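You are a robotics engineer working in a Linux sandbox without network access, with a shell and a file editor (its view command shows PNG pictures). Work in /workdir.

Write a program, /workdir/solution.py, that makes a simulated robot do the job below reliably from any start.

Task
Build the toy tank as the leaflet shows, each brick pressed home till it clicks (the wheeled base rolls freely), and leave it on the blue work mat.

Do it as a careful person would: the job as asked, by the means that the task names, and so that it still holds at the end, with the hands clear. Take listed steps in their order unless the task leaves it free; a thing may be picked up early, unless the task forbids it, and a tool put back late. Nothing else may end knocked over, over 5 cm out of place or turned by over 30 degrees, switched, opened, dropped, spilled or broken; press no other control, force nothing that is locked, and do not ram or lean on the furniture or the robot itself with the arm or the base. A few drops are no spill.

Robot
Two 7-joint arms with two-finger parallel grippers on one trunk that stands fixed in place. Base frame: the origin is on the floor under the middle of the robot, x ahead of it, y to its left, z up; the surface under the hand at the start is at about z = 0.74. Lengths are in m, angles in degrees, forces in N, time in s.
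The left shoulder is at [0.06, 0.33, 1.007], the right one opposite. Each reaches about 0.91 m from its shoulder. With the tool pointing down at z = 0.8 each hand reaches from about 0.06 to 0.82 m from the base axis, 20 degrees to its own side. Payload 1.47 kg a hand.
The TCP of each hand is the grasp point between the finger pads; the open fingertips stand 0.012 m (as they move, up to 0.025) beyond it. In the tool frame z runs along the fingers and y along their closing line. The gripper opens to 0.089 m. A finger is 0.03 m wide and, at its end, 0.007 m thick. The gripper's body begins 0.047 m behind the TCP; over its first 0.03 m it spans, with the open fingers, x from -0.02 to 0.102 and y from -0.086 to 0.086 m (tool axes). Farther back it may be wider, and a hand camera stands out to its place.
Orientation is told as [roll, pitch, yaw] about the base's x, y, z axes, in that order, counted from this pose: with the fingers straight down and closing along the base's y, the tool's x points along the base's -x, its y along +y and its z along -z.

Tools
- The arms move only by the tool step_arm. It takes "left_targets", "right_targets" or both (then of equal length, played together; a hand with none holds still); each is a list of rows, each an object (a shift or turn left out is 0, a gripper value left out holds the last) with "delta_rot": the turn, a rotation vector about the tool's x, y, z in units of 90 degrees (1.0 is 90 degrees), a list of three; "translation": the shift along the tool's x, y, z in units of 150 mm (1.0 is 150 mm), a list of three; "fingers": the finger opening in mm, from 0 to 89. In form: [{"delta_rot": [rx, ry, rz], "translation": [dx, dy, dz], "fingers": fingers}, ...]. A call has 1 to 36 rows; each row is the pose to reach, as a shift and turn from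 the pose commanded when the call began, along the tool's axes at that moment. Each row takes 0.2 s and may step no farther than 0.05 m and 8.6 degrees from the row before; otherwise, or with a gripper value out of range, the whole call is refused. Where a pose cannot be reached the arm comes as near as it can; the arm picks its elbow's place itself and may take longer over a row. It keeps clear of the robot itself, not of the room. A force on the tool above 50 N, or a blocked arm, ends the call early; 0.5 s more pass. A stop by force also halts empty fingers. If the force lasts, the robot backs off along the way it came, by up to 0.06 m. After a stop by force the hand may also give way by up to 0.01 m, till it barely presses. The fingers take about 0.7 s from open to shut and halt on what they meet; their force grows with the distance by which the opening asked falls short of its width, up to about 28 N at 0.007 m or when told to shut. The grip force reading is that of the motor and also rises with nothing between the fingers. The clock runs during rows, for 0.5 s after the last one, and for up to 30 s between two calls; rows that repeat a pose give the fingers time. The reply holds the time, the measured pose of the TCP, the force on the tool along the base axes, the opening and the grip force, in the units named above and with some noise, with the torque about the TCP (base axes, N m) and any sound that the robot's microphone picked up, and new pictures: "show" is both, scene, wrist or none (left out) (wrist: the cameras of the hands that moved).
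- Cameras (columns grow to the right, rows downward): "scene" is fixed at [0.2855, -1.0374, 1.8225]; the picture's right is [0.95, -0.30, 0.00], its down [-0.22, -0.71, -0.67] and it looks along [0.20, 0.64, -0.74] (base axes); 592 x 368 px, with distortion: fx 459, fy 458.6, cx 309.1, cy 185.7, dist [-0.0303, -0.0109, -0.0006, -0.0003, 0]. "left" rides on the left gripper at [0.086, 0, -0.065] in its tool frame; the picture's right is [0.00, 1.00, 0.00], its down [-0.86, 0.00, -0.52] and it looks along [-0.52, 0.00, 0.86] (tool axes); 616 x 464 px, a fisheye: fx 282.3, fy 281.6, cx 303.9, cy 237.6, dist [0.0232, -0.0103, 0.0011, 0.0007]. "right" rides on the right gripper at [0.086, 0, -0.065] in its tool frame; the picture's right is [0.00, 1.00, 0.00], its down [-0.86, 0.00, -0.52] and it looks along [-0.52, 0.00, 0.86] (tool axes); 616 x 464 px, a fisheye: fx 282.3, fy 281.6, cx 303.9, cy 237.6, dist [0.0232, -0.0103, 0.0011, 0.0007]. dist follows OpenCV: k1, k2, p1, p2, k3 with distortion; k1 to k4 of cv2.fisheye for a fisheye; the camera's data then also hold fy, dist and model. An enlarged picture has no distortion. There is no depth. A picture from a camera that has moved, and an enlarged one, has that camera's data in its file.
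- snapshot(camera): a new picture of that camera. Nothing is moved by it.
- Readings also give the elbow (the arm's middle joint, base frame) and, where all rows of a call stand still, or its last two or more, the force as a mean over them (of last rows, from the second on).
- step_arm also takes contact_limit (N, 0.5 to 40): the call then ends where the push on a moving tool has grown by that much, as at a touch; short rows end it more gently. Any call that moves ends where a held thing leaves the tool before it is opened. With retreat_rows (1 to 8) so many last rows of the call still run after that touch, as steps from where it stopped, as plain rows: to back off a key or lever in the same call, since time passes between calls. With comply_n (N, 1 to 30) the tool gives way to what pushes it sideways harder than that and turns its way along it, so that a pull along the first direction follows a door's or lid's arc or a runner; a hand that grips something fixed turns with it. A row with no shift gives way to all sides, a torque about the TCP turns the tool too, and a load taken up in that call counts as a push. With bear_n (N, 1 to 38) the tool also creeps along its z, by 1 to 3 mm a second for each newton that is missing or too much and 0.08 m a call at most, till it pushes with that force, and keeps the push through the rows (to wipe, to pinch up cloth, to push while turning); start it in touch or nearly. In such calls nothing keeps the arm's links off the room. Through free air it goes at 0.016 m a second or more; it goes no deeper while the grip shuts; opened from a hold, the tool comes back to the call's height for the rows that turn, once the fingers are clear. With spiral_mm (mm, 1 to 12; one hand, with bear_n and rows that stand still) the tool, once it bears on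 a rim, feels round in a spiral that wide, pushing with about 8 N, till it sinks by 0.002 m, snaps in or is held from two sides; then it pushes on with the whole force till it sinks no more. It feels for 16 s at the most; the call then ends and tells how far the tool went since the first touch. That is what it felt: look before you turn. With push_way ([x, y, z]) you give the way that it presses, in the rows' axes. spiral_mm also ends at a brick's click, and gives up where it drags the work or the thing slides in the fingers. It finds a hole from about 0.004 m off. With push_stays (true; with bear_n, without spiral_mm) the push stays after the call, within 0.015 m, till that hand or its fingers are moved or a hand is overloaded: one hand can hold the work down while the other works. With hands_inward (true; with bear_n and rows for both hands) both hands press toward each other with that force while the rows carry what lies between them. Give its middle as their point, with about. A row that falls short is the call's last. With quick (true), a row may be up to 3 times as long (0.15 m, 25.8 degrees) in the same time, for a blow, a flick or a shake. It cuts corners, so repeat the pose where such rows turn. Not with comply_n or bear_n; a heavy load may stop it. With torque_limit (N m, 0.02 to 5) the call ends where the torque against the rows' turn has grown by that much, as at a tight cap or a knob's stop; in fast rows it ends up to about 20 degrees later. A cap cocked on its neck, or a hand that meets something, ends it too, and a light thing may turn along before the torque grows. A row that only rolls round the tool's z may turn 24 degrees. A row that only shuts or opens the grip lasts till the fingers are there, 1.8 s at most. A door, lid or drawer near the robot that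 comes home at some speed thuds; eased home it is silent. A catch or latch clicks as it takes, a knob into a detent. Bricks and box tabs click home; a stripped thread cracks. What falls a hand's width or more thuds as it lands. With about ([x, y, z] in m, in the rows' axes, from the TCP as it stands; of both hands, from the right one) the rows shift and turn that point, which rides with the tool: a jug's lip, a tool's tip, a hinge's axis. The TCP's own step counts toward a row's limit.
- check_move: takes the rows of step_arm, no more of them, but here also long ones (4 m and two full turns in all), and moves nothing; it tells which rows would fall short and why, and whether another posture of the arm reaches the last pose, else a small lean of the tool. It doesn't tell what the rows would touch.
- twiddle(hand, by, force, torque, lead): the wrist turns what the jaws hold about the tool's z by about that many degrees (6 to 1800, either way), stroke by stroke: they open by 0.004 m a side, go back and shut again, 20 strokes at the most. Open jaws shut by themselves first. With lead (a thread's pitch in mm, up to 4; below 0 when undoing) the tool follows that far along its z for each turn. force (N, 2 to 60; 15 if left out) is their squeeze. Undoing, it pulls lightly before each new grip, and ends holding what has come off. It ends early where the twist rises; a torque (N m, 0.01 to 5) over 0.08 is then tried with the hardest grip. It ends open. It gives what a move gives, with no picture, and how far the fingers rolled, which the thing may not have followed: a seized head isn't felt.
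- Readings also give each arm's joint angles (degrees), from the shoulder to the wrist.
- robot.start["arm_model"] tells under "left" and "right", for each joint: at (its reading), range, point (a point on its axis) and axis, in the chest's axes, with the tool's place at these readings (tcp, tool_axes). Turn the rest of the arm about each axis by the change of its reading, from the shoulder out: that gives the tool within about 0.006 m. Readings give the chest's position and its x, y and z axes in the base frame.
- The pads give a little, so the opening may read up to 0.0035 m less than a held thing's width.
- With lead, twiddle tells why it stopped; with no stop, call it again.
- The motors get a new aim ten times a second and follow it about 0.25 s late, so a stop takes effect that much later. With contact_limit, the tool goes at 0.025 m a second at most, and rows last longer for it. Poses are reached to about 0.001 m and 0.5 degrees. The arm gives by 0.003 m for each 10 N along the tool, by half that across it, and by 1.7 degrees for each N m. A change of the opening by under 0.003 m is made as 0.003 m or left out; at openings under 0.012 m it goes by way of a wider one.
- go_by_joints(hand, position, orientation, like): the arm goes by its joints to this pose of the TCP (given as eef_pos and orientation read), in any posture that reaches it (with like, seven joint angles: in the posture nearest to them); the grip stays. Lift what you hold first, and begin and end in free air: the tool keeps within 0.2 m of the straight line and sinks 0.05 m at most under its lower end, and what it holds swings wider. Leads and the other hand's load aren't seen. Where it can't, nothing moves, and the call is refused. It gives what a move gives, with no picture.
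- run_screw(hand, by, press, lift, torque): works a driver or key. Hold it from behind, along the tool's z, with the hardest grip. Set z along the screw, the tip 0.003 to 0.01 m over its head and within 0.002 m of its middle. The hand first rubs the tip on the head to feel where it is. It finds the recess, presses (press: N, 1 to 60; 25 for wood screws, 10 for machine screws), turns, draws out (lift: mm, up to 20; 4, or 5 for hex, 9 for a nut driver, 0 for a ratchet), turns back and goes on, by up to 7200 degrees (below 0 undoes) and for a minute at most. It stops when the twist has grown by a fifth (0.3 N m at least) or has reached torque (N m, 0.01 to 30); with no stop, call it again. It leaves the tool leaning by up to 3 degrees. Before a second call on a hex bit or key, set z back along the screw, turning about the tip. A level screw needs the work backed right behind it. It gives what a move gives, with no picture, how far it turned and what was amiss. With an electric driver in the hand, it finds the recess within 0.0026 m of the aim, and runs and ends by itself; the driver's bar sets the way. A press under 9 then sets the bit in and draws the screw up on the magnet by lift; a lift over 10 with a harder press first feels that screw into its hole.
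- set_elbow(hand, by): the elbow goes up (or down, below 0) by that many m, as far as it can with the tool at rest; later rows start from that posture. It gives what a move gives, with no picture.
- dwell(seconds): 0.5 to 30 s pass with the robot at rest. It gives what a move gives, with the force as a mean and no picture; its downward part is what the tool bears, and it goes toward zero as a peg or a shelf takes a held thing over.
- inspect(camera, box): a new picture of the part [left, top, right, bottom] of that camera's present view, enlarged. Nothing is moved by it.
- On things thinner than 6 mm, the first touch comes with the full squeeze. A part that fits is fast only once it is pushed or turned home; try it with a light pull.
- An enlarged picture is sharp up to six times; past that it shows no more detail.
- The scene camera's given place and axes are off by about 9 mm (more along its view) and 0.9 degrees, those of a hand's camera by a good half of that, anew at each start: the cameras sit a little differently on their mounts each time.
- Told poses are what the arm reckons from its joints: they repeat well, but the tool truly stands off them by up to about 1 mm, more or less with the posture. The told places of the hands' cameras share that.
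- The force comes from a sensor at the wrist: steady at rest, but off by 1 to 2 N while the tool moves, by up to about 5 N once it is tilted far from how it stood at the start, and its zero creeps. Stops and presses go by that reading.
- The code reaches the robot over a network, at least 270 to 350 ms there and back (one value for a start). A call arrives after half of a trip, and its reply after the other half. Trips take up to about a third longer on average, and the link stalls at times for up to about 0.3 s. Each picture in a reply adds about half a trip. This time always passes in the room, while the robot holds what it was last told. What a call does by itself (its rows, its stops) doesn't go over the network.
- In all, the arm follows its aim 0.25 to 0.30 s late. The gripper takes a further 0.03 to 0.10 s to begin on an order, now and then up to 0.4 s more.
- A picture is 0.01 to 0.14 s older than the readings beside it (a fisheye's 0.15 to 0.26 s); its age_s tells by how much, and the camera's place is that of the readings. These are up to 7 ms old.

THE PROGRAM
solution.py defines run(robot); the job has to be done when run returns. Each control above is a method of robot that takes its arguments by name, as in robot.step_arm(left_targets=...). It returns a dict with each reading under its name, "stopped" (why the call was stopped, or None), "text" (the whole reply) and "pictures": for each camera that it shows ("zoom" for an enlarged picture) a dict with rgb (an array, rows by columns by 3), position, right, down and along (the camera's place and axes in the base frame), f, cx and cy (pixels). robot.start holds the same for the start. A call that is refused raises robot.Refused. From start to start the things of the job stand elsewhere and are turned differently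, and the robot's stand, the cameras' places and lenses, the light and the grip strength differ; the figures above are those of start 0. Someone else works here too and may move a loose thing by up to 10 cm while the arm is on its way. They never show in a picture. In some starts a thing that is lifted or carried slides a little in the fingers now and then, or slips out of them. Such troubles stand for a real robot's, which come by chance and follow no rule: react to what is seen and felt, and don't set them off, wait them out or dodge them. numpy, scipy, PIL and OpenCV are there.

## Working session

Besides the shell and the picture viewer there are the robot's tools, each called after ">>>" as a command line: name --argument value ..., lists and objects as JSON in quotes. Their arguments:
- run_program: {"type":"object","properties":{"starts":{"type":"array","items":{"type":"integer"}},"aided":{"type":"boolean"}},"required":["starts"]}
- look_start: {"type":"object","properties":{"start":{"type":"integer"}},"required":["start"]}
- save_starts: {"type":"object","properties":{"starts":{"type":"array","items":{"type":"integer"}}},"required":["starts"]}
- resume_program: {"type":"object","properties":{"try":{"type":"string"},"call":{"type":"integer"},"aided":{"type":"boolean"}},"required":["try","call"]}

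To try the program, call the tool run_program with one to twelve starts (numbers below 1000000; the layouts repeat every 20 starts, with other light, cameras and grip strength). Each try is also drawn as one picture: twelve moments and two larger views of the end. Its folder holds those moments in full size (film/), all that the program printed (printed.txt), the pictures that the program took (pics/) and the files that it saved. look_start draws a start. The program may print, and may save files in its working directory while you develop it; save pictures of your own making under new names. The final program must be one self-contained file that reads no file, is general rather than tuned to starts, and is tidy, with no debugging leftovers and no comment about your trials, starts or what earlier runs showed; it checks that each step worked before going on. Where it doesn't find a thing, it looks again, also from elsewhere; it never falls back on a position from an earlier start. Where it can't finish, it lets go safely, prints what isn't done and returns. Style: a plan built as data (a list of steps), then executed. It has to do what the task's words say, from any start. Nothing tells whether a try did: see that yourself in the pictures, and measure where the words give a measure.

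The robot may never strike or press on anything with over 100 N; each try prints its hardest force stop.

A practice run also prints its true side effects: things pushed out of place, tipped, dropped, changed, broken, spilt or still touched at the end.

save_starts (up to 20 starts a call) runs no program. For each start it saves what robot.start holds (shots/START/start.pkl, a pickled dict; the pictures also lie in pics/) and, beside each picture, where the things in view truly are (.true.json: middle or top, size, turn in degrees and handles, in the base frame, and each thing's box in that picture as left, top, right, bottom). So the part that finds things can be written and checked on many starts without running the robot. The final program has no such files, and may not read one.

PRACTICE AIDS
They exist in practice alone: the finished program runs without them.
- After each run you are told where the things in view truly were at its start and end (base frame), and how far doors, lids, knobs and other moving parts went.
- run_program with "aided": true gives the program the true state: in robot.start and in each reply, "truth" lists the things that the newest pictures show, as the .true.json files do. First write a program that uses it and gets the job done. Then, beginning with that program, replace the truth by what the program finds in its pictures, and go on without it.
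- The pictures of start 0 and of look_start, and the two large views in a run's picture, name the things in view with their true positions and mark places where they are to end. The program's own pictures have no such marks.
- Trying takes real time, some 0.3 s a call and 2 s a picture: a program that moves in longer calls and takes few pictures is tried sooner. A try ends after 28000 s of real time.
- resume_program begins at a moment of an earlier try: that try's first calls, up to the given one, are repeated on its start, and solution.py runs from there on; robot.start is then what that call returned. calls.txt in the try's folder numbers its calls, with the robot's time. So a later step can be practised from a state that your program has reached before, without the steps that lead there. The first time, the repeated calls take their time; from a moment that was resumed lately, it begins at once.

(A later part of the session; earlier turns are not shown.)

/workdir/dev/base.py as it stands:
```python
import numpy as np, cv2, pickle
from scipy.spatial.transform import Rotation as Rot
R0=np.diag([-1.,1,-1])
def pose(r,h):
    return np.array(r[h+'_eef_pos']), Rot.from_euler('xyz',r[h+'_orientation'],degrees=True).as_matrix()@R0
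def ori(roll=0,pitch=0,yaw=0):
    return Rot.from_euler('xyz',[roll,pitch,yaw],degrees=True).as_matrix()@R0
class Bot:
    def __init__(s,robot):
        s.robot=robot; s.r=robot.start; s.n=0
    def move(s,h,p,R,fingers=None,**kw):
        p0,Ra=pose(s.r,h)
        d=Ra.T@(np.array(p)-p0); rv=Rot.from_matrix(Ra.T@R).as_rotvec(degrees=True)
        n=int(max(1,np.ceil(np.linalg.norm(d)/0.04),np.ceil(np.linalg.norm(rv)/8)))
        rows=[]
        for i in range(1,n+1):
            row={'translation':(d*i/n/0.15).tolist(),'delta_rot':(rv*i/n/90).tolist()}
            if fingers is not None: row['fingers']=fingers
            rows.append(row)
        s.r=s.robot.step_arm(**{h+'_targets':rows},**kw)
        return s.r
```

```bash
cd /workdir; ls -R runs/003_start0; head -60 runs/003_start0/printed.txt; cat runs/003_start0/calls.txt | cut -c1-200; python3 -c "
from PIL import Image
import glob
fs=sorted(glob.glob('runs/003_start0/pics/*zoom.png'))
print(fs)
W=Image.new('RGB',(616*2,616*3))
for i,f in enumerate(fs[2:]):
    W.paste(Image.open(f),((i%2)*616,(i//2)*616))
W.rotate(180).save('/tmp/m.png')
"
```

```text
runs/003_start0:
calls.txt
film
film.png
pics
printed.txt
solution.py

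runs/003_start0/film:
00_0s.png
01_0s.png
02_2s.png
03_2s.png
04_2s.png
05_2s.png
06_4s.png
07_4s.png
08_4s.png
09_4s.png
10_8s.png
11_8s.png

runs/003_start0/pics:
000_left.json
000_left.png
000_right.json
000_right.png
000_scene.json
000_scene.png
001_right.json
001_right.png
001_scene.json
001_scene.png
002_zoom.json
002_zoom.png
003_right.json
003_right.png
003_scene.json
003_scene.png
004_zoom.json
004_zoom.png
005_zoom.json
005_zoom.png
006_zoom.json
006_zoom.png
007_zoom.json
007_zoom.png
008_zoom.json
008_zoom.png
009_zoom.json
009_zoom.png
010_zoom.json
010_zoom.png
time: 1.7
left_eef_pos: [0.4754, 0.4073, 1.0468]
left_orientation: [0.0, 0.0, 0.1]
left_contact_force: [0.0, -0.1, 0.0]
left_ft_torque: [0.01, 0.01, 0.0]
left_width: 0.0887
left_grip_force: 0.1
left_joint angles: [-63.1, -16.7, 46.1, 115.3, 12.3, 76.8, 159.0]
left_elbow: [0.071, 0.2691, 1.298]
right_eef_pos: [0.5998, -0.0501, 1.0799]
right_orientation: [0.1, -4.9, -0.1]
right_contact_force: [0.0, 0.1, -0.2]
right_ft_torque: [0.01, -0.01, 0.02]
right_width: 0.0887
right_grip_force: 0.0
right_joint angles: [18.4, 25.0, 14.4, 67.0, -8.5, 84.5, -148.2]
right_elbow: [0.2169, -0.2639, 1.251]
right joints allow a turn about the tool's z of: [340.0, -30.0]
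chest position: [-0.0001, 0.0002, 1.007]
chest axes: [[1.0, 0.0, 0.0], [0.0, 1.0, -0.0001], [0.0, 0.0001, 1.0]]
dict_keys(['stopped', 'text', 'time', 'left_eef_pos', 'left_orientation', 'left_contact_force', 'left_ft_torque', 'left_width', 'left_grip_force', 'left_joint angles', 'left_elbow', 'right_eef_pos', 'right_orientation', 'right_contact_force', 'right_ft_torque', 'right_width', 'right_grip_force', 'right_joint angles', 'right_elbow', "right joints allow a turn about the tool's z of", 'chest position', 'chest axes', 'truth', 'pictures'])
1.57 times; it has an f, cx and cy of its own
time: 4.1
left_eef_pos: [0.4755, 0.4073, 1.0468]
left_orientation: [0.0, 0.0, 0.1]
left_contact_force: [-0.1, -0.1, 0.1]
left_ft_torque: [0.01, -0.01, 0.01]
left_width: 0.0887
left_grip_force: 0.0
left_joint angles: [-63.1, -16.7, 46.1, 115.2, 12.3, 76.8, 159.0]
left_elbow: [0.071, 0.2691, 1.298]
right_eef_pos: [0.6596, -0.0496, 1.05]
right_orientation: [-0.1, -34.8, 0.3]
right_contact_force: [0.4, -0.2, -0.7]
right_ft_torque: [0.04, -0.02, 0.05]
right_width: 0.0887
right_grip_force: 0.0
right_joint angles: [20.2, 15.0, 9.6, 96.7, -29.0, 40.6, -133.8]
right_elbow: [0.175, -0.278, 1.277]
right joints allow a turn about the tool's z of: [320.0, -40.0]
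chest position: [-0.0001, 0.0001, 1.007]
chest axes: [[1.0, 0.0, 0.0], [0.0, 1.0, -0.0001], [0.0, 0.0001, 1.0]]
0.98 times; it has an f, cx and cy of its own
{'position': array([ 0.5527, -0.0501,  1.0534]), 'right': array([-0.0039,  1.    , -0.0012]), 'down': array([0.4077, 0.0027, 0.9131]), 'along': array([ 0.9131,  0.0031, -0.4077]), 'f': 277.9, 'cx': 305.2, 'cy': 385.3, 'age_s': 0.205, 'rgb': (616, 616, 3)}
2.44 times; it has an f, cx and cy of its own
{'position': array([ 0.5526, -0.05  ,  1.0535]), 'right': array([-0.0041,  1.    , -0.0011]), 'down': array([0.4076, 0.0026, 0.9131]), 'along': array([ 0.9131,  0.0033, -0.4076]), 'f': 688.2, 'cx': 598.0, 'cy': 726.2, 'age_s': 0.22, 'rgb': (616, 616, 3)}
2.42 times; it has an f, cx and cy of its own
{'position': array([ 0.5527, -0.05  ,  1.0535]), 'right': array([-0.004 ,  1.    , -0.0011]), 'down': array([0.4076, 0.0026, 0.9131]), 'along': array([ 0.9131,  0.0033, -0.4077]), 'f': 684.1, 'cx': 11.0, 'cy': 725.4, 'age_s': 0.201, 'rgb': (616, 616, 3)}
2.91 times; it has an f, cx and cy of its own
{'position': array([ 0.5527, -0.05  ,  1.0535]), 'right': array([-0.004 ,  1.    , -0.0011]), 'down': array([0.4077, 0.0026, 0.9131]), 'along': array([ 0.9131,  0.0033, -0.4077]), 'f': 821.2, 'cx': 597.6, 'cy': 379.3, 'age_s': 0.216, 'rgb': (616, 616, 3)}
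2.89 times; it has an f, cx and cy of its own
{'position': array([ 0.5527, -0.05  ,  1.0535]), 'right': array([-0.004 ,  1.    , -0.0011]), 'down': array([0.4076, 0.0026, 0.9131]), 'along': array([ 0.9131,  0.0033, -0.4077]), 'f': 816.7, 'cx': 11.3, 'cy': 379.1, 'age_s': 0.217, 'rgb': (616, 616, 3)}
2.70 times; it has an f, cx and cy of its own
{'position': array([ 0.5527, -0.05  ,  1.0535]), 'right': array([-0.0041,  1.    , -0.0011]), 'down': array([0.4076, 0.0026, 0.9131]), 'along': array([ 0.9131,  0.0033, -0.4077]), 'f': 763.0, 'cx': 597.8, 'cy': 36.9, 'age_s': 0.198, 'rgb': (616, 616, 3)}
2.69 times; it has an f, cx and cy of its own
{'position': array([ 0.5527, -0.05  ,  1.0535]), 'right': array([-0.0041,  1.    , -0.0011]), 'down': array([0.4077, 0.0026, 0.9131]), 'along': array([ 0.9131,  0.0033, -0.4077]), 'f': 758.3, 'cx': 11.2, 'cy': 37.5, 'age_s': 0.203, 'rgb': (616, 616, 3)}
1 1.7 s step_arm
2 2.3 s inspect
3 4.1 s step_arm
4 4.7 s inspect
5 5.2 s inspect
6 5.6 s inspect
7 6.1 s inspect
8 6.6 s inspect
9 7.0 s inspect
10 7.5 s inspect
['runs/003_start0/pics/002_zoom.png', 'runs/003_start0/pics/004_zoom.png', 'runs/003_start0/pics/005_zoom.png', 'runs/003_start0/pics/006_zoom.png', 'runs/003_start0/pics/007_zoom.png', 'runs/003_start0/pics/008_zoom.png', 'runs/003_start0/pics/009_zoom.png', 'runs/003_start0/pics/010_zoom.png']
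```

View /tmp/m.png

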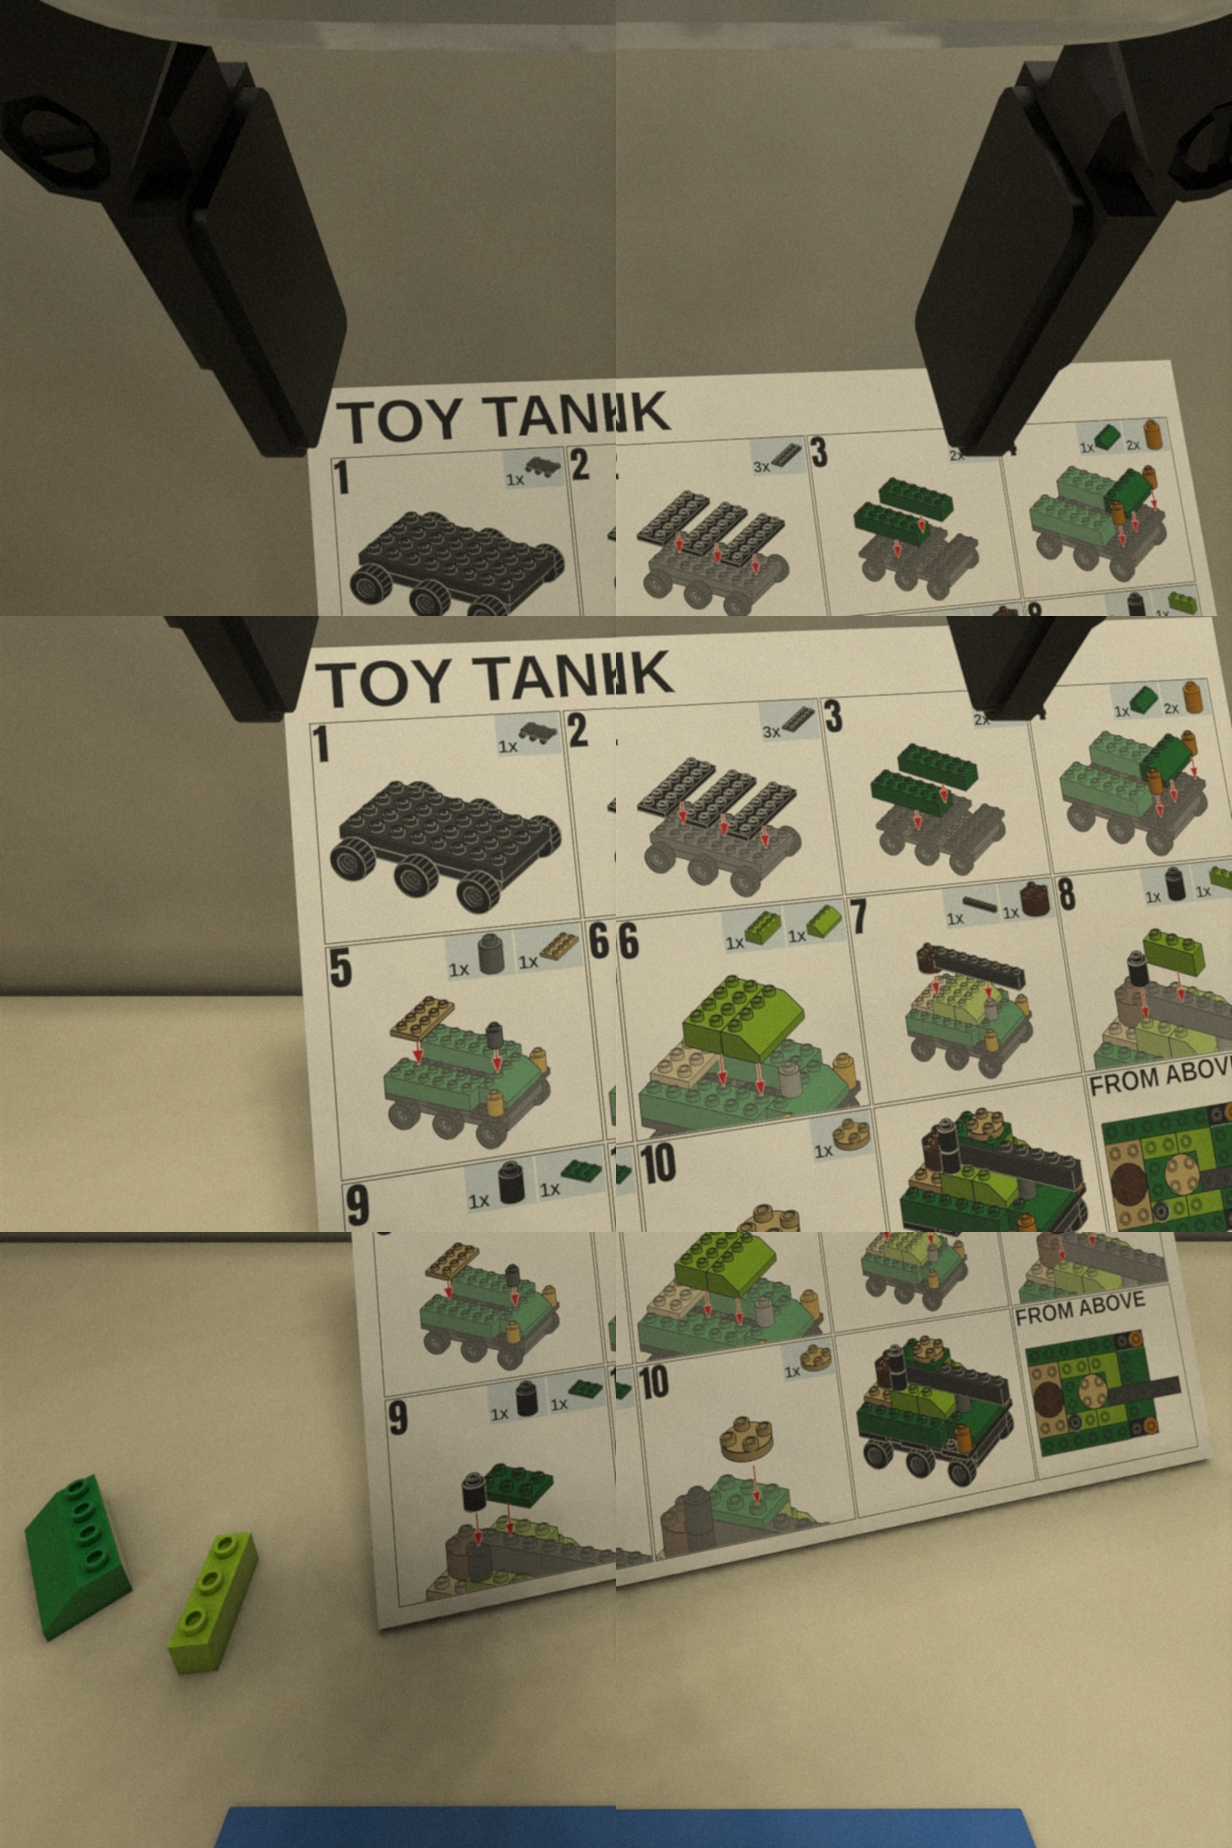

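```bash
cd /workdir; cat > /tmp/a.py <<'EOF'
import json,numpy as np
def ray(f,u,v):
    c=json.load(open(f'runs/003_start0/pics/{f}_zoom.json'))
    d=np.array(c['along'])+np.array(c['right'])*(u-c['cx'])/c['f']+np.array(c['down'])*(v-c['cy'])/c['f']
    return np.array(c['position']),d
def mont(x,y):
    x=1231-x;y=1847-y
    i=(y//616)*2+x//616
    return ray('%03d'%(5+i),x%616,y%616)
def onz(o,d,z): return o+d*(z-o[2])/d[2]
BL=onz(*mont(380,1628),0.742);BR=onz(*mont(1208,1460),0.742)
print(BL,BR,np.linalg.norm(BL-BR))
ex=(BR-BL)/np.linalg.norm(BR-BL)
o,d=mont(1171,361); t=((BR-o)@ex)/(d@ex); TR=o+t*d; print(TR,np.linalg.norm(TR-BR))
o,d=mont(283,652+0); t=((BL-o)@ex)/(d@ex); TL=o+t*d; print(TL,np.linalg.norm(TL-BL))
EOF
python3 /tmp/a.py
```

```text
[0.72801386 0.04449032 0.742     ] [ 0.81279648 -0.35305186  0.742     ] 0.4064823168616771
[ 0.95446451 -0.32283875  0.99622488] 0.29259691159752393
[0.87185119 0.07516607 0.99523121] 0.292841638227424
```

```bash
cd /workdir; cat dev/base.py > solution.py; cat >> solution.py <<'EOF'
def fish(c,P):
    q=np.array([(P-c['position'])@c[k] for k in('right','down','along')]).T
    r=np.hypot(q[...,0],q[...,1]); th=np.arctan2(r,q[...,2]); k=c['dist']
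    td=th*(1+k[0]*th**2+k[1]*th**4+k[2]*th**6+k[3]*th**8)
    return np.stack([c['cx']+c['f']*td*q[...,0]/r,c['cy']+c['fy']*td*q[...,1]/r],-1)
def run(robot):
    b=Bot(robot)
    BL=np.array([0.728,0.0445,0.742]);BR=np.array([0.8128,-0.353,0.742]);TL=np.array([0.871,0.075,0.996])
    ex=BR-BL; ey=TL-BL
    n=np.cross(ex,ey); n/=np.linalg.norm(n)
    R=ori(0,-35,12)
    for row in range(3):
        for col in (range(4) if row%2==0 else range(3,-1,-1)):
            u0=0.02+0.24*col; u1=u0+0.24; v1=0.885-0.285*row; v0=v1-0.285
            C=BL+ex*(u0+u1)/2+ey*(v0+v1)/2
            cam=C+n*0.21
            p=cam-R@np.array([0.086,0,-0.065])
            r=b.move('right',p,R,show='wrist')
            c=r['pictures']['right']
            uv=fish(c,np.array([BL+ex*u+ey*v for u in(u0,u1) for v in (v0,v1)]))
            box=[int(uv[:,0].min()-4),int(uv[:,1].min()-4),int(uv[:,0].max()+4),int(uv[:,1].max()+4)]
            z=robot.inspect(camera='right',box=box)
            print(row,col,p,box,z['text'])
            cv2.imwrite(f'panel{row*4+col+1:02d}.png',z['pictures']['zoom']['rgb'][::-1,::-1,::-1])
EOF
```

```text
(no output)
```

>>> run_program --starts '[0]'

```text
start 0: the program ran to its end; ended at 31 s after 24 calls; force stops 0; side effects: none; picture: runs/004_start0/film.png
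truly, at the start (base frame, m): blue work mat top [0.55, -0.05, 0.742], turned -90.0 degrees; dark grey wheeled base middle [0.597, -0.353, 0.758], turned -108.0 degrees; black two-by-six building plate middle [0.627, 0.261, 0.745], turned -118.0 degrees; black two-by-six building plate middle [0.474, 0.16, 0.745], turned -174.0 degrees; black two-by-six building plate middle [0.407, -0.54, 0.745], turned -137.0 degrees; green two-by-six brick middle [0.494, 0.366, 0.752], turned 10.0 degrees; green two-by-six brick middle [0.46, 0.25, 0.752], turned -108.0 degrees; yellow round brick middle [0.404, 0.291, 0.752], turned 81.0 degrees; yellow round brick middle [0.372, -0.111, 0.752], turned 147.0 degrees; green two-by-four sloped brick middle [0.758, 0.2, 0.752], turned 133.0 degrees; beige two-by-four building plate middle [0.468, -0.423, 0.745], turned 150.0 degrees; grey round brick middle [0.586, 0.146, 0.752], turned -159.0 degrees; light green two-by-four sloped brick middle [0.365, 0.051, 0.752], turned -152.0 degrees; light green two-by-four brick middle [0.499, 0.54, 0.752], turned -86.0 degrees; brown round brick middle [0.567, -0.241, 0.752], turned 120.0 degrees; dark grey one-by-eight brick middle [0.383, -0.33, 0.752], turned 70.0 degrees
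truly, at the end (base frame, m): blue work mat top [0.55, -0.05, 0.742], turned -90.0 degrees; dark grey wheeled base middle [0.597, -0.353, 0.758], turned -108.0 degrees; black two-by-six building plate middle [0.627, 0.261, 0.745], turned -118.0 degrees; black two-by-six building plate middle [0.474, 0.16, 0.745], turned -174.0 degrees; black two-by-six building plate middle [0.407, -0.54, 0.745], turned -137.0 degrees; green two-by-six brick middle [0.494, 0.366, 0.752], turned 10.0 degrees; green two-by-six brick middle [0.46, 0.25, 0.752], turned -108.0 degrees; yellow round brick middle [0.404, 0.291, 0.752], turned 81.0 degrees; yellow round brick middle [0.372, -0.111, 0.752], turned 147.0 degrees; green two-by-four sloped brick middle [0.758, 0.2, 0.752], turned 133.0 degrees; beige two-by-four building plate middle [0.468, -0.423, 0.745], turned 150.0 degrees; grey round brick middle [0.586, 0.146, 0.752], turned -159.0 degrees; light green two-by-four sloped brick middle [0.365, 0.051, 0.752], turned -152.0 degrees; light green two-by-four brick middle [0.499, 0.54, 0.752], turned -86.0 degrees; brown round brick middle [0.567, -0.241, 0.752], turned 120.0 degrees; dark grey one-by-eight brick middle [0.383, -0.33, 0.752], turned 70.0 degrees
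0 0 [ 0.77343141 -0.00407746  1.03144625] [234, 151, 372, 268] 4.25 times; it has an f, cx and cy of its own
0 1 [ 0.79378341 -0.09947746  1.03144625] [232, 149, 369, 266] 4.27 times; it has an f, cx and cy of its own
0 2 [ 0.81413541 -0.19487746  1.03144625] [235, 150, 372, 267] 4.28 times; it has an f, cx and cy of its own
0 3 [ 0.83448741 -0.29027746  1.03144625] [236, 149, 373, 267] 4.27 times; it has an f, cx and cy of its own
1 3 [ 0.79373241 -0.29896996  0.95905625] [234, 148, 371, 265] 4.27 times; it has an f, cx and cy of its own
1 2 [ 0.77338041 -0.20356996  0.95905625] [238, 150, 376, 268] 4.25 times; it has an f, cx and cy of its own
1 1 [ 0.75302841 -0.10816996  0.95905625] [235, 150, 372, 268] 4.28 times; it has an f, cx and cy of its own
1 0 [ 0.73267641 -0.01276996  0.95905625] [230, 151, 367, 268] 4.28 times; it has an f, cx and cy of its own
2 0 [ 0.69192141 -0.02146246  0.88666625] [234, 149, 370, 266] 4.30 times; it has an f, cx and cy of its own
2 1 [ 0.71227341 -0.11686246  0.88666625] [233, 149, 370, 267] 4.27 times; it has an f, cx and cy of its own
2 2 [ 0.73262541 -0.21226246  0.88666625] [234, 149, 371, 267] 4.27 times; it has an f, cx and cy of its own
2 3 [ 0.75297741 -0.30766246  0.88666625] [236, 150, 374, 268] 4.25 times; it has an f, cx and cy of its own
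```

```bash
cd /workdir; ls runs/004_start0; python3 -c "
from PIL import Image
import glob
fs=sorted(glob.glob('runs/004_start0/panel*.png'))
for k in range(3):
  W=Image.new('RGB',(800*2,700*2))
  for i,f in enumerate(fs[4*k:4*k+4]):
    W.paste(Image.open(f).crop((0,38,616,577)).resize((800,700),Image.LANCZOS),((i%2)*800,(i//2)*700))
  W.save(f'/tmp/m{k}.png')
"
```

```text
calls.txt
film
film.png
panel01.png
panel02.png
panel03.png
panel04.png
panel05.png
panel06.png
panel07.png
panel08.png
panel09.png
panel10.png
panel11.png
panel12.png
pics
printed.txt
solution.py
```

View /tmp/m0.png

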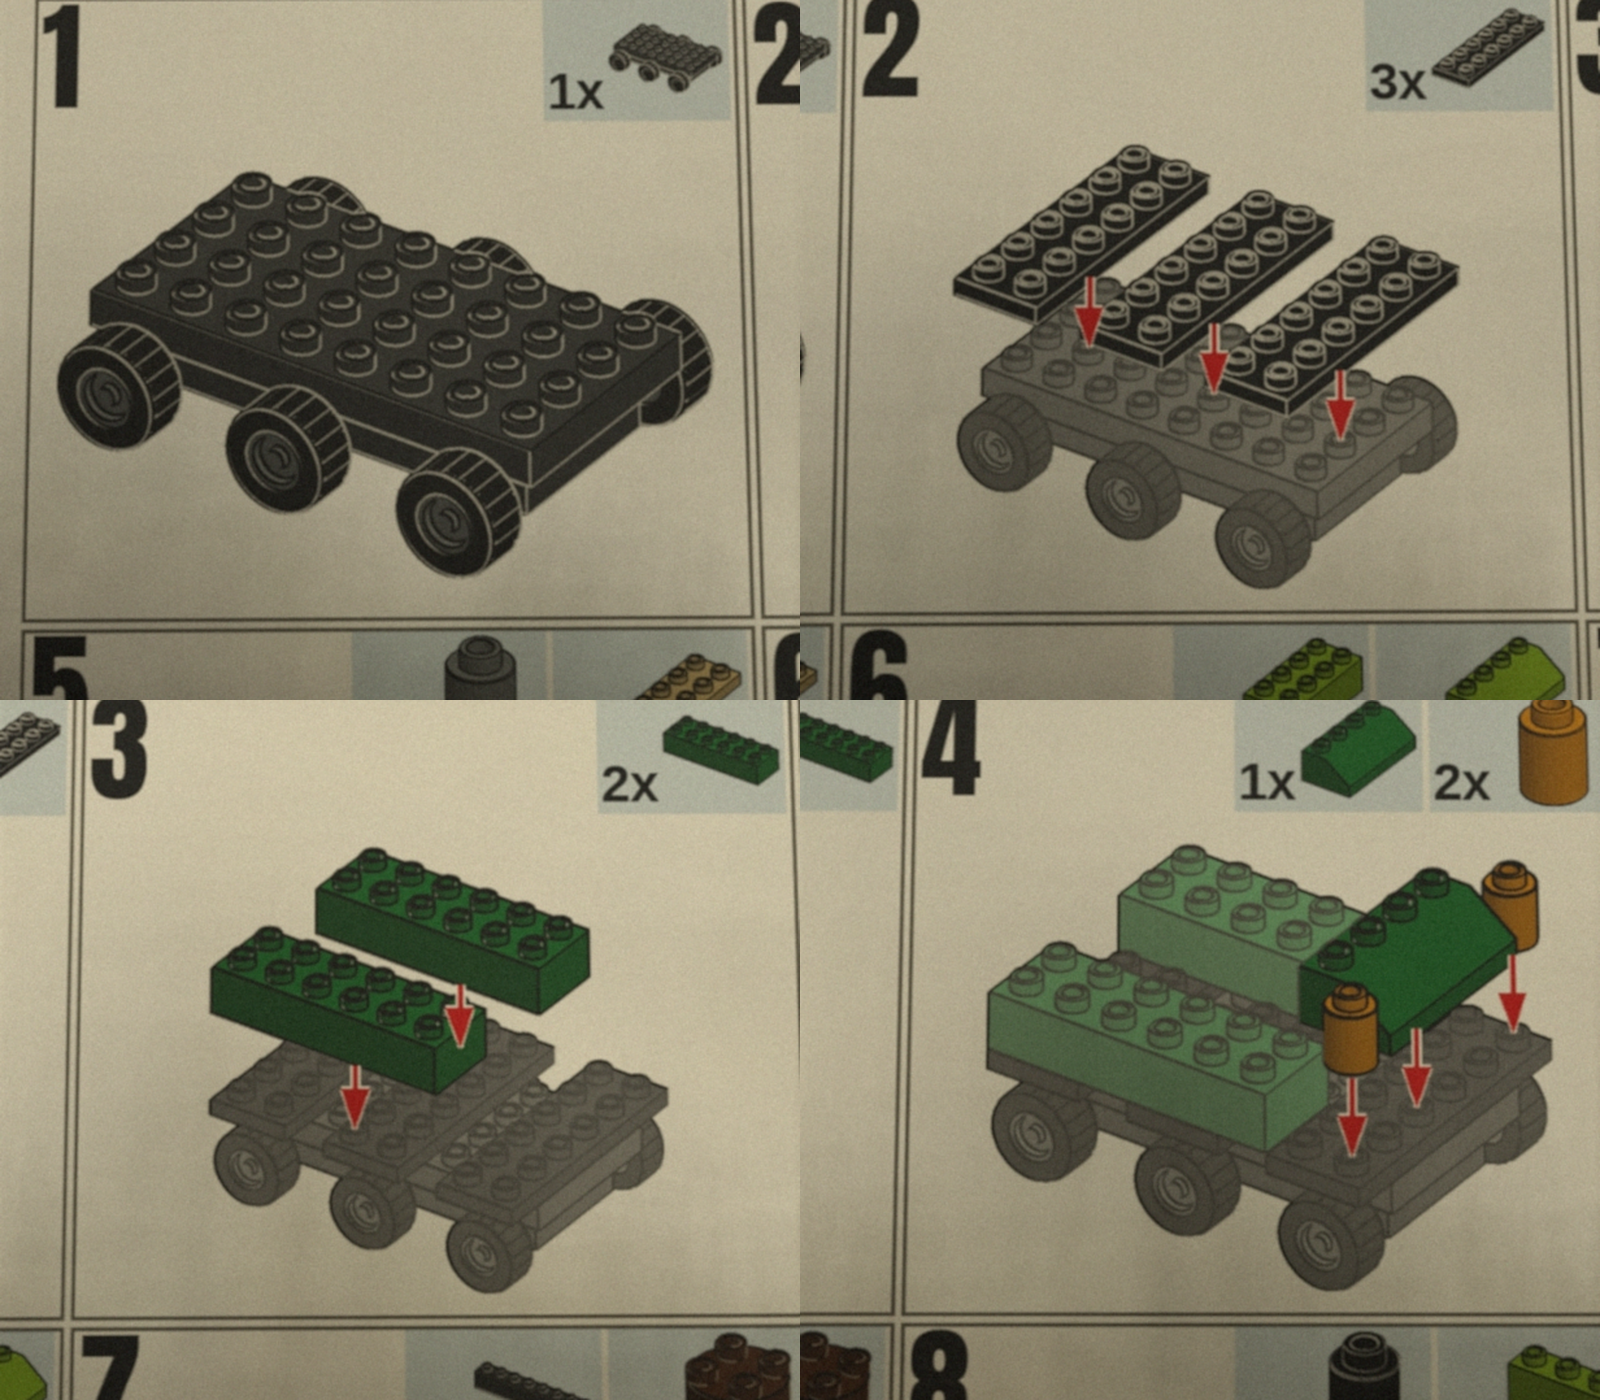

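View /tmp/m1.png

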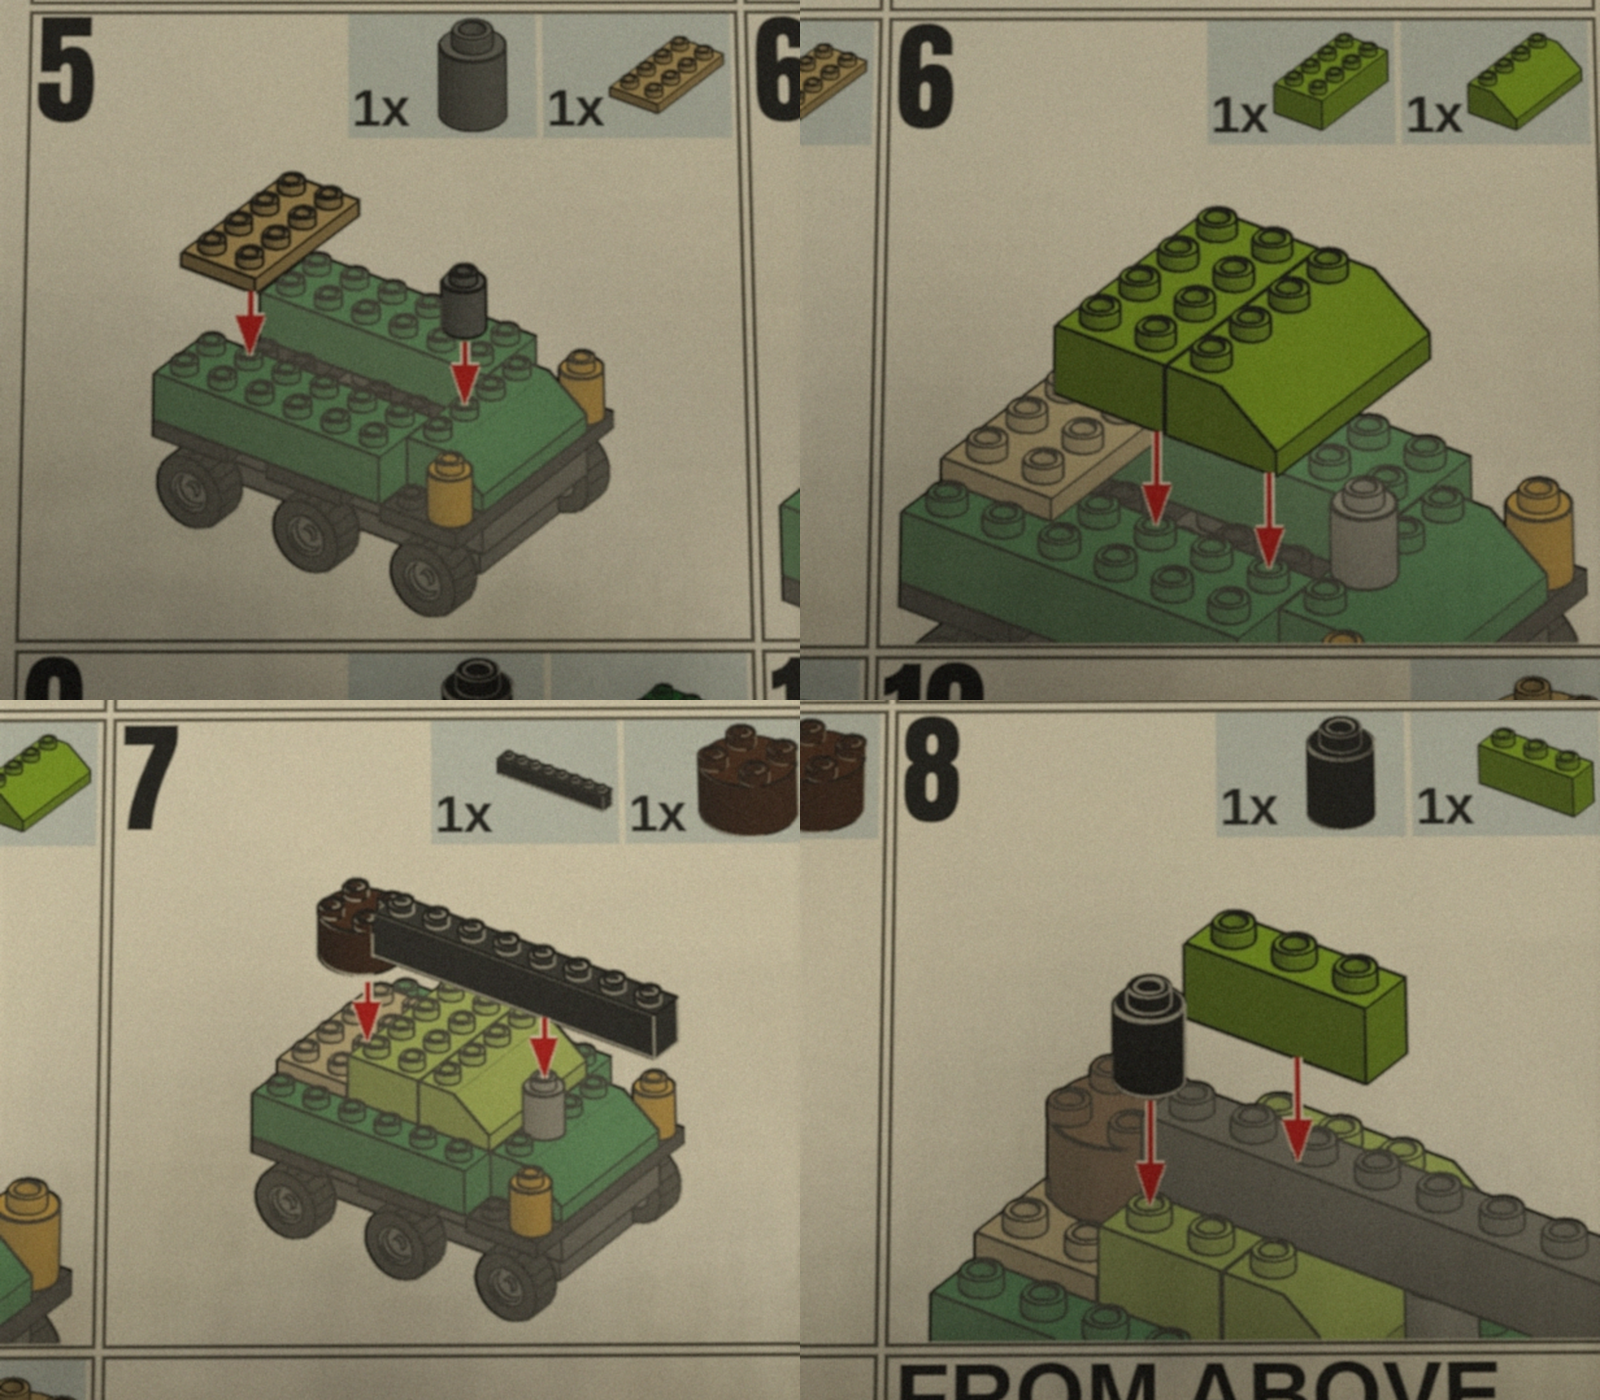

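View /tmp/m2.png

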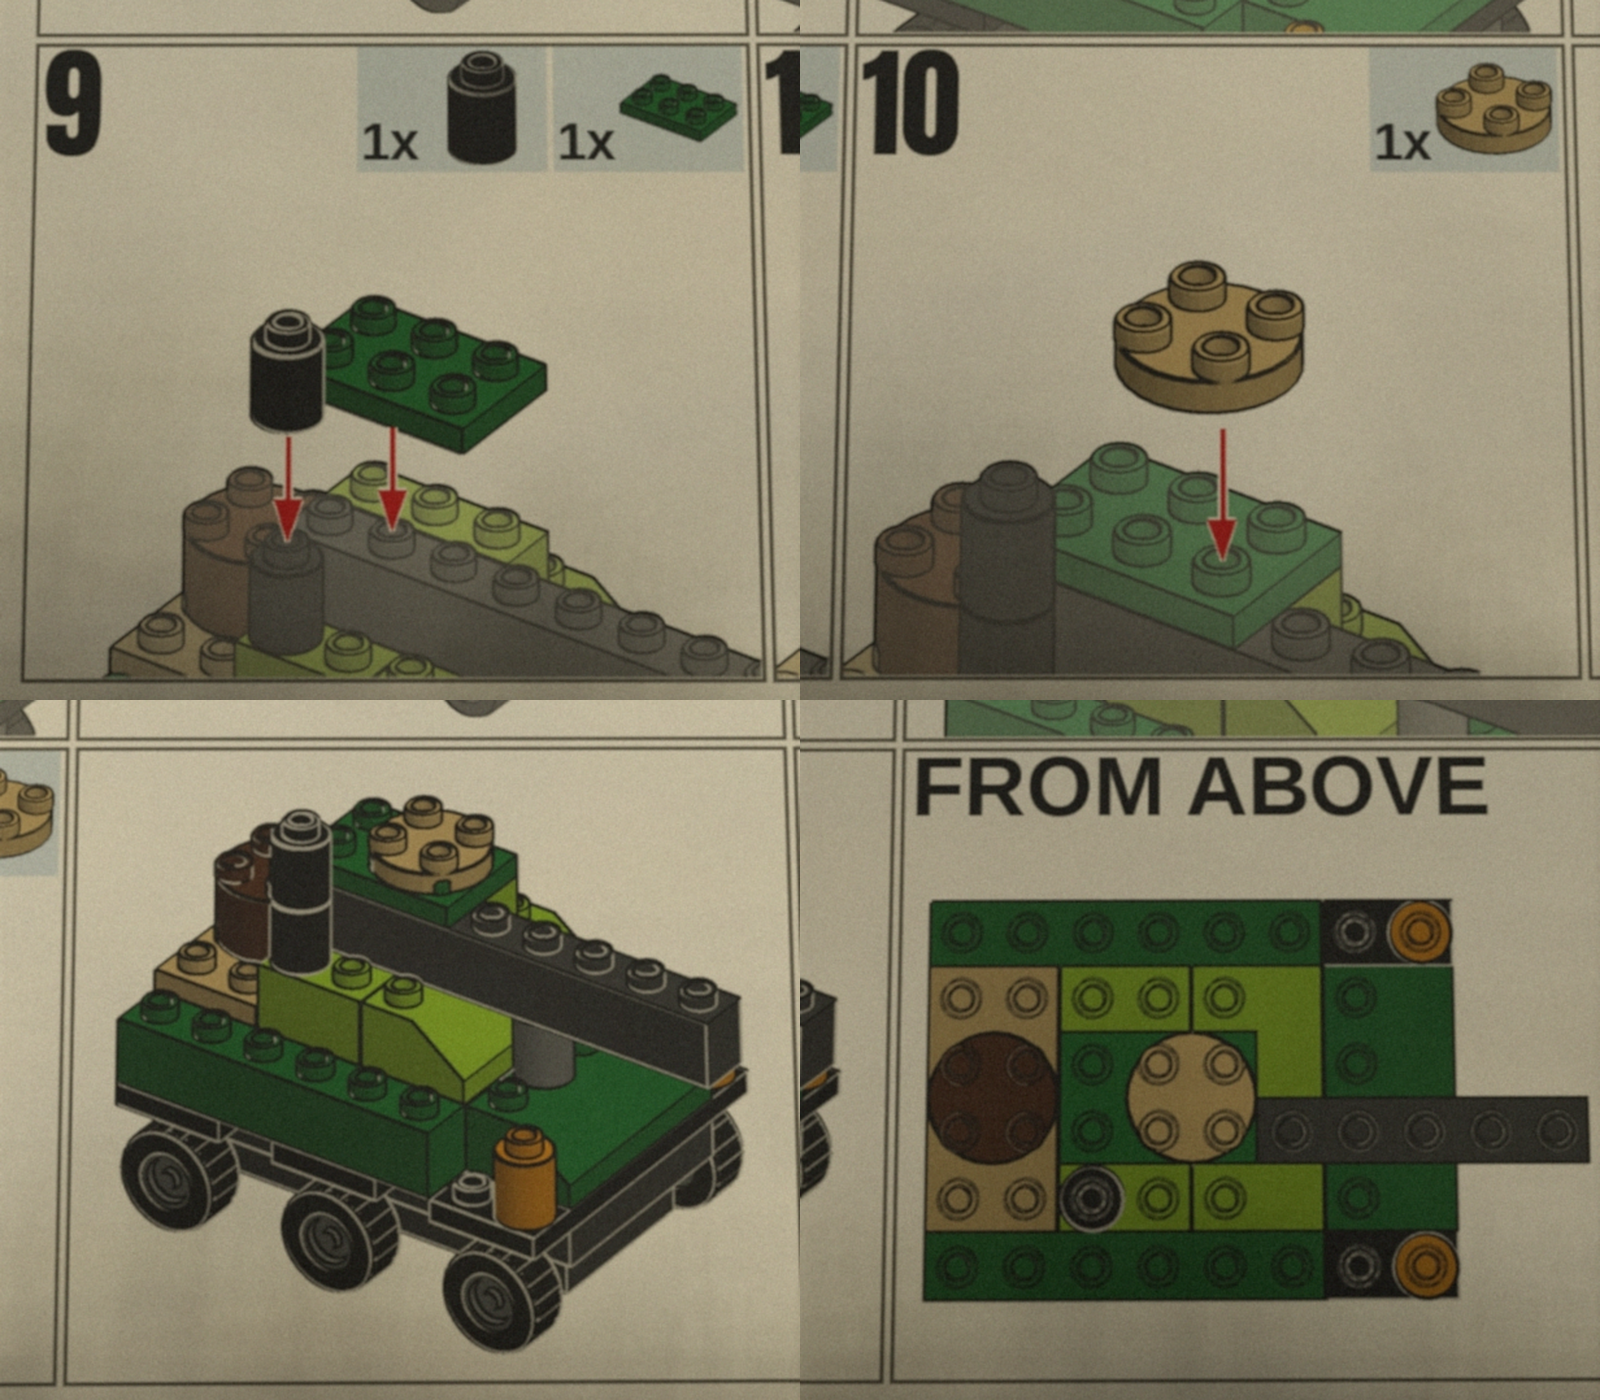

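```bash
cd /workdir
cat >> dev/base.py <<'EOF'
CAM=np.array([0.086,0,-0.065])
def fish(c,P):
    q=np.stack([(P-c['position'])@c[k] for k in('right','down','along')],-1)
    r=np.hypot(q[...,0],q[...,1])+1e-12; th=np.arctan2(r,q[...,2]); k=c['dist']
    td=th*(1+k[0]*th**2+k[1]*th**4+k[2]*th**6+k[3]*th**8)
    return np.stack([c['cx']+c['f']*td*q[...,0]/r,c['cy']+c['fy']*td*q[...,1]/r],-1)
def zoom(b,h,P,rad):
    c=dict(b.robot.start['pictures'][h]); p,R=pose(b.r,h)
    c['position']=p+R@CAM; c['right']=R@[0,1,0]; c['down']=R@[-.8568,0,-.5157]; c['along']=R@[-.5157,0,.8568]
    uv=fish(c,np.array(P)); d=np.linalg.norm(P-c['position']); w=c['f']*rad/d
    box=[int(max(0,uv[0]-w)),int(max(0,uv[1]-w)),int(min(616,uv[0]+w)),int(min(464,uv[1]+w))]
    return b.robot.inspect(camera=h,box=box)
def brief(r,h):
    return f"t={r['time']} p={r[h+'_eef_pos']} o={r[h+'_orientation']} F={r[h+'_contact_force']} T={r[h+'_ft_torque']} w={r[h+'_width']} g={r[h+'_grip_force']} stop={r['stopped']} | "+' '.join(l for l in r['text'].split('\n') if not l.startswith(('left','right','chest','time')))
EOF
cat dev/base.py > solution.py; cat >> solution.py <<'EOF'
def run(robot):
    b=Bot(robot); h='right'
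    B=np.array([0.597,-0.353,0.76])
    for yaw,pitch,d in ((-18,0,0.2),(-18,30,0.2),(-18,-35,0.22)):
        R=ori(0,pitch,yaw); al=R@[-.5157,0,.8568]
        p=B-al*d-R@CAM
        b.move(h,p+[0,0,0.05],R);r=b.move(h,p,R); print(brief(r,h)); zoom(b,h,B,0.085)
    b.move(h,[0.62,-0.55,0.9],ori())
    for w in (89,70,64,48,32,16,0):
        b.move(h,[0.62,-0.55,0.775],ori(),fingers=w)
        r=robot.dwell(seconds=1); b.r=r; print(w,brief(r,h))
        r=b.move(h,[0.62,-0.55,0.745],ori(),contact_limit=2); print('  ',brief(r,h))
        r=robot.dwell(seconds=0.5); b.r=r; print('  ',brief(r,h))
        if w in (32,0): zoom(b,h,np.array([0.62,-0.55,0.755]),0.05)
        b.move(h,[0.62,-0.55,0.775],ori())
EOF
```

```text
(no output)
```

>>> run_program --starts '[0]' --aided true

```text
start 0: the program ran to its end; ended at 68 s after 47 calls; force stops 0; side effects: none; picture: runs/005_start0/film.png
truly, at the start (base frame, m): blue work mat top [0.55, -0.05, 0.742], turned -90.0 degrees; dark grey wheeled base middle [0.597, -0.353, 0.758], turned -108.0 degrees; black two-by-six building plate middle [0.627, 0.261, 0.745], turned -118.0 degrees; black two-by-six building plate middle [0.474, 0.16, 0.745], turned -174.0 degrees; black two-by-six building plate middle [0.407, -0.54, 0.745], turned -137.0 degrees; green two-by-six brick middle [0.494, 0.366, 0.752], turned 10.0 degrees; green two-by-six brick middle [0.46, 0.25, 0.752], turned -108.0 degrees; yellow round brick middle [0.404, 0.291, 0.752], turned 81.0 degrees; yellow round brick middle [0.372, -0.111, 0.752], turned 147.0 degrees; green two-by-four sloped brick middle [0.758, 0.2, 0.752], turned 133.0 degrees; beige two-by-four building plate middle [0.468, -0.423, 0.745], turned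 150.0 degrees; grey round brick middle [0.586, 0.146, 0.752], turned -159.0 degrees; light green two-by-four sloped brick middle [0.365, 0.051, 0.752], turned -152.0 degrees; light green two-by-four brick middle [0.499, 0.54, 0.752], turned -86.0 degrees; brown round brick middle [0.567, -0.241, 0.752], turned 120.0 degrees; dark grey one-by-eight brick middle [0.383, -0.33, 0.752], turned 70.0 degrees
truly, at the end (base frame, m): blue work mat top [0.55, -0.05, 0.742], turned -90.0 degrees; dark grey wheeled base middle [0.597, -0.353, 0.758], turned -108.0 degrees; black two-by-six building plate middle [0.627, 0.261, 0.745], turned -118.0 degrees; black two-by-six building plate middle [0.474, 0.16, 0.745], turned -174.0 degrees; black two-by-six building plate middle [0.407, -0.54, 0.745], turned -137.0 degrees; green two-by-six brick middle [0.494, 0.366, 0.752], turned 10.0 degrees; green two-by-six brick middle [0.46, 0.25, 0.752], turned -108.0 degrees; yellow round brick middle [0.404, 0.291, 0.752], turned 81.0 degrees; yellow round brick middle [0.372, -0.111, 0.752], turned 147.0 degrees; green two-by-four sloped brick middle [0.758, 0.2, 0.752], turned 133.0 degrees; beige two-by-four building plate middle [0.468, -0.423, 0.745], turned 150.0 degrees; grey round brick middle [0.586, 0.146, 0.752], turned -159.0 degrees; light green two-by-four sloped brick middle [0.365, 0.051, 0.752], turned -152.0 degrees; light green two-by-four brick middle [0.499, 0.54, 0.752], turned -86.0 degrees; brown round brick middle [0.567, -0.241, 0.752], turned 120.0 degrees; dark grey one-by-eight brick middle [0.383, -0.33, 0.752], turned 70.0 degrees
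in row 1 (right hand): the force on the tool changed by as much as was asked; the commanded pose now lies on the row's line, as far along as the tool got | stopped in row 1 (right hand): the force on the tool changed by as much as was asked; the commanded pose now lies on the row's line, as far along as the tool got
   t=44.7 p=[0.6206, -0.5502, 0.763] o=[0.1, 0.2, 0.0] F=[0.3, 0.4, 0.8] T=[-0.01, 0.03, 0.01] w=0.0481 g=0.0 stop=None | 
32 t=49.0 p=[0.6203, -0.5491, 0.7756] o=[0.0, -0.2, 0.0] F=[0.1, 0.2, -0.4] T=[-0.04, 0.01, 0.01] w=0.0319 g=0.0 stop=None | 
   t=50.7 p=[0.6208, -0.549, 0.7645] o=[0.1, 0.2, 0.0] F=[-0.1, -0.2, 0.3] T=[0.05, -0.02, 0.01] w=0.0319 g=0.1 stop=stopped in row 1 (right hand): the force on the tool changed by as much as was asked; the commanded pose now lies on the row's line, as far along as the tool got | stopped in row 1 (right hand): the force on the tool changed by as much as was asked; the commanded pose now lies on the row's line, as far along as the tool got
   t=52.0 p=[0.6203, -0.5502, 0.7647] o=[0.1, 0.2, 0.0] F=[0.2, -0.1, 0.3] T=[0.0, 0.03, 0.01] w=0.0319 g=0.1 stop=None | 
16 t=56.8 p=[0.6204, -0.5491, 0.7753] o=[0.1, 0.3, 0.0] F=[0.2, -0.2, 0.1] T=[0.03, 0.02, 0.01] w=0.0159 g=0.1 stop=None | 
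   t=58.4 p=[0.6204, -0.5499, 0.765] o=[0.1, 0.3, 0.0] F=[0.0, 0.2, -0.2] T=[-0.01, -0.02, 0.01] w=0.0159 g=0.1 stop=stopped in row 1 (right hand): the force on the tool changed by as much as was asked; the commanded pose now lies on the row's line, as far along as the tool got | stopped in row 1 (right hand): the force on the tool changed by as much as was asked; the commanded pose now lies on the row's line, as far along as the tool got
   t=59.7 p=[0.6203, -0.5501, 0.765] o=[0.1, 0.3, 0.0] F=[0.1, 0.2, -0.1] T=[-0.02, 0.03, 0.02] w=0.0159 g=0.2 stop=None | 
0 t=63.5 p=[0.62, -0.549, 0.7749] o=[0.0, -0.2, 0.0] F=[0.0, -0.1, 0.1] T=[0.02, 0.01, 0.01] w=0.0 g=22.7 stop=None | 
   t=65.1 p=[0.62, -0.5495, 0.7641] o=[0.0, -0.1, 0.0] F=[0.0, 0.2, 0.1] T=[-0.03, 0.0, 0.02] w=0.0 g=22.8 stop=stopped in row 1 (right hand): the force on the tool changed by as much as was asked; the commanded pose now lies on the row's line, as far along as the tool got | stopped in row 1 (right hand): the force on the tool changed by as much as was asked; the commanded pose now lies on the row's line, as far along as the tool got
   t=66.4 p=[0.62, -0.5498, 0.7641] o=[0.0, -0.2, 0.0] F=[0.1, 0.0, 0.2] T=[0.01, 0.01, 0.0] w=0.0 g=22.6 stop=None |
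```

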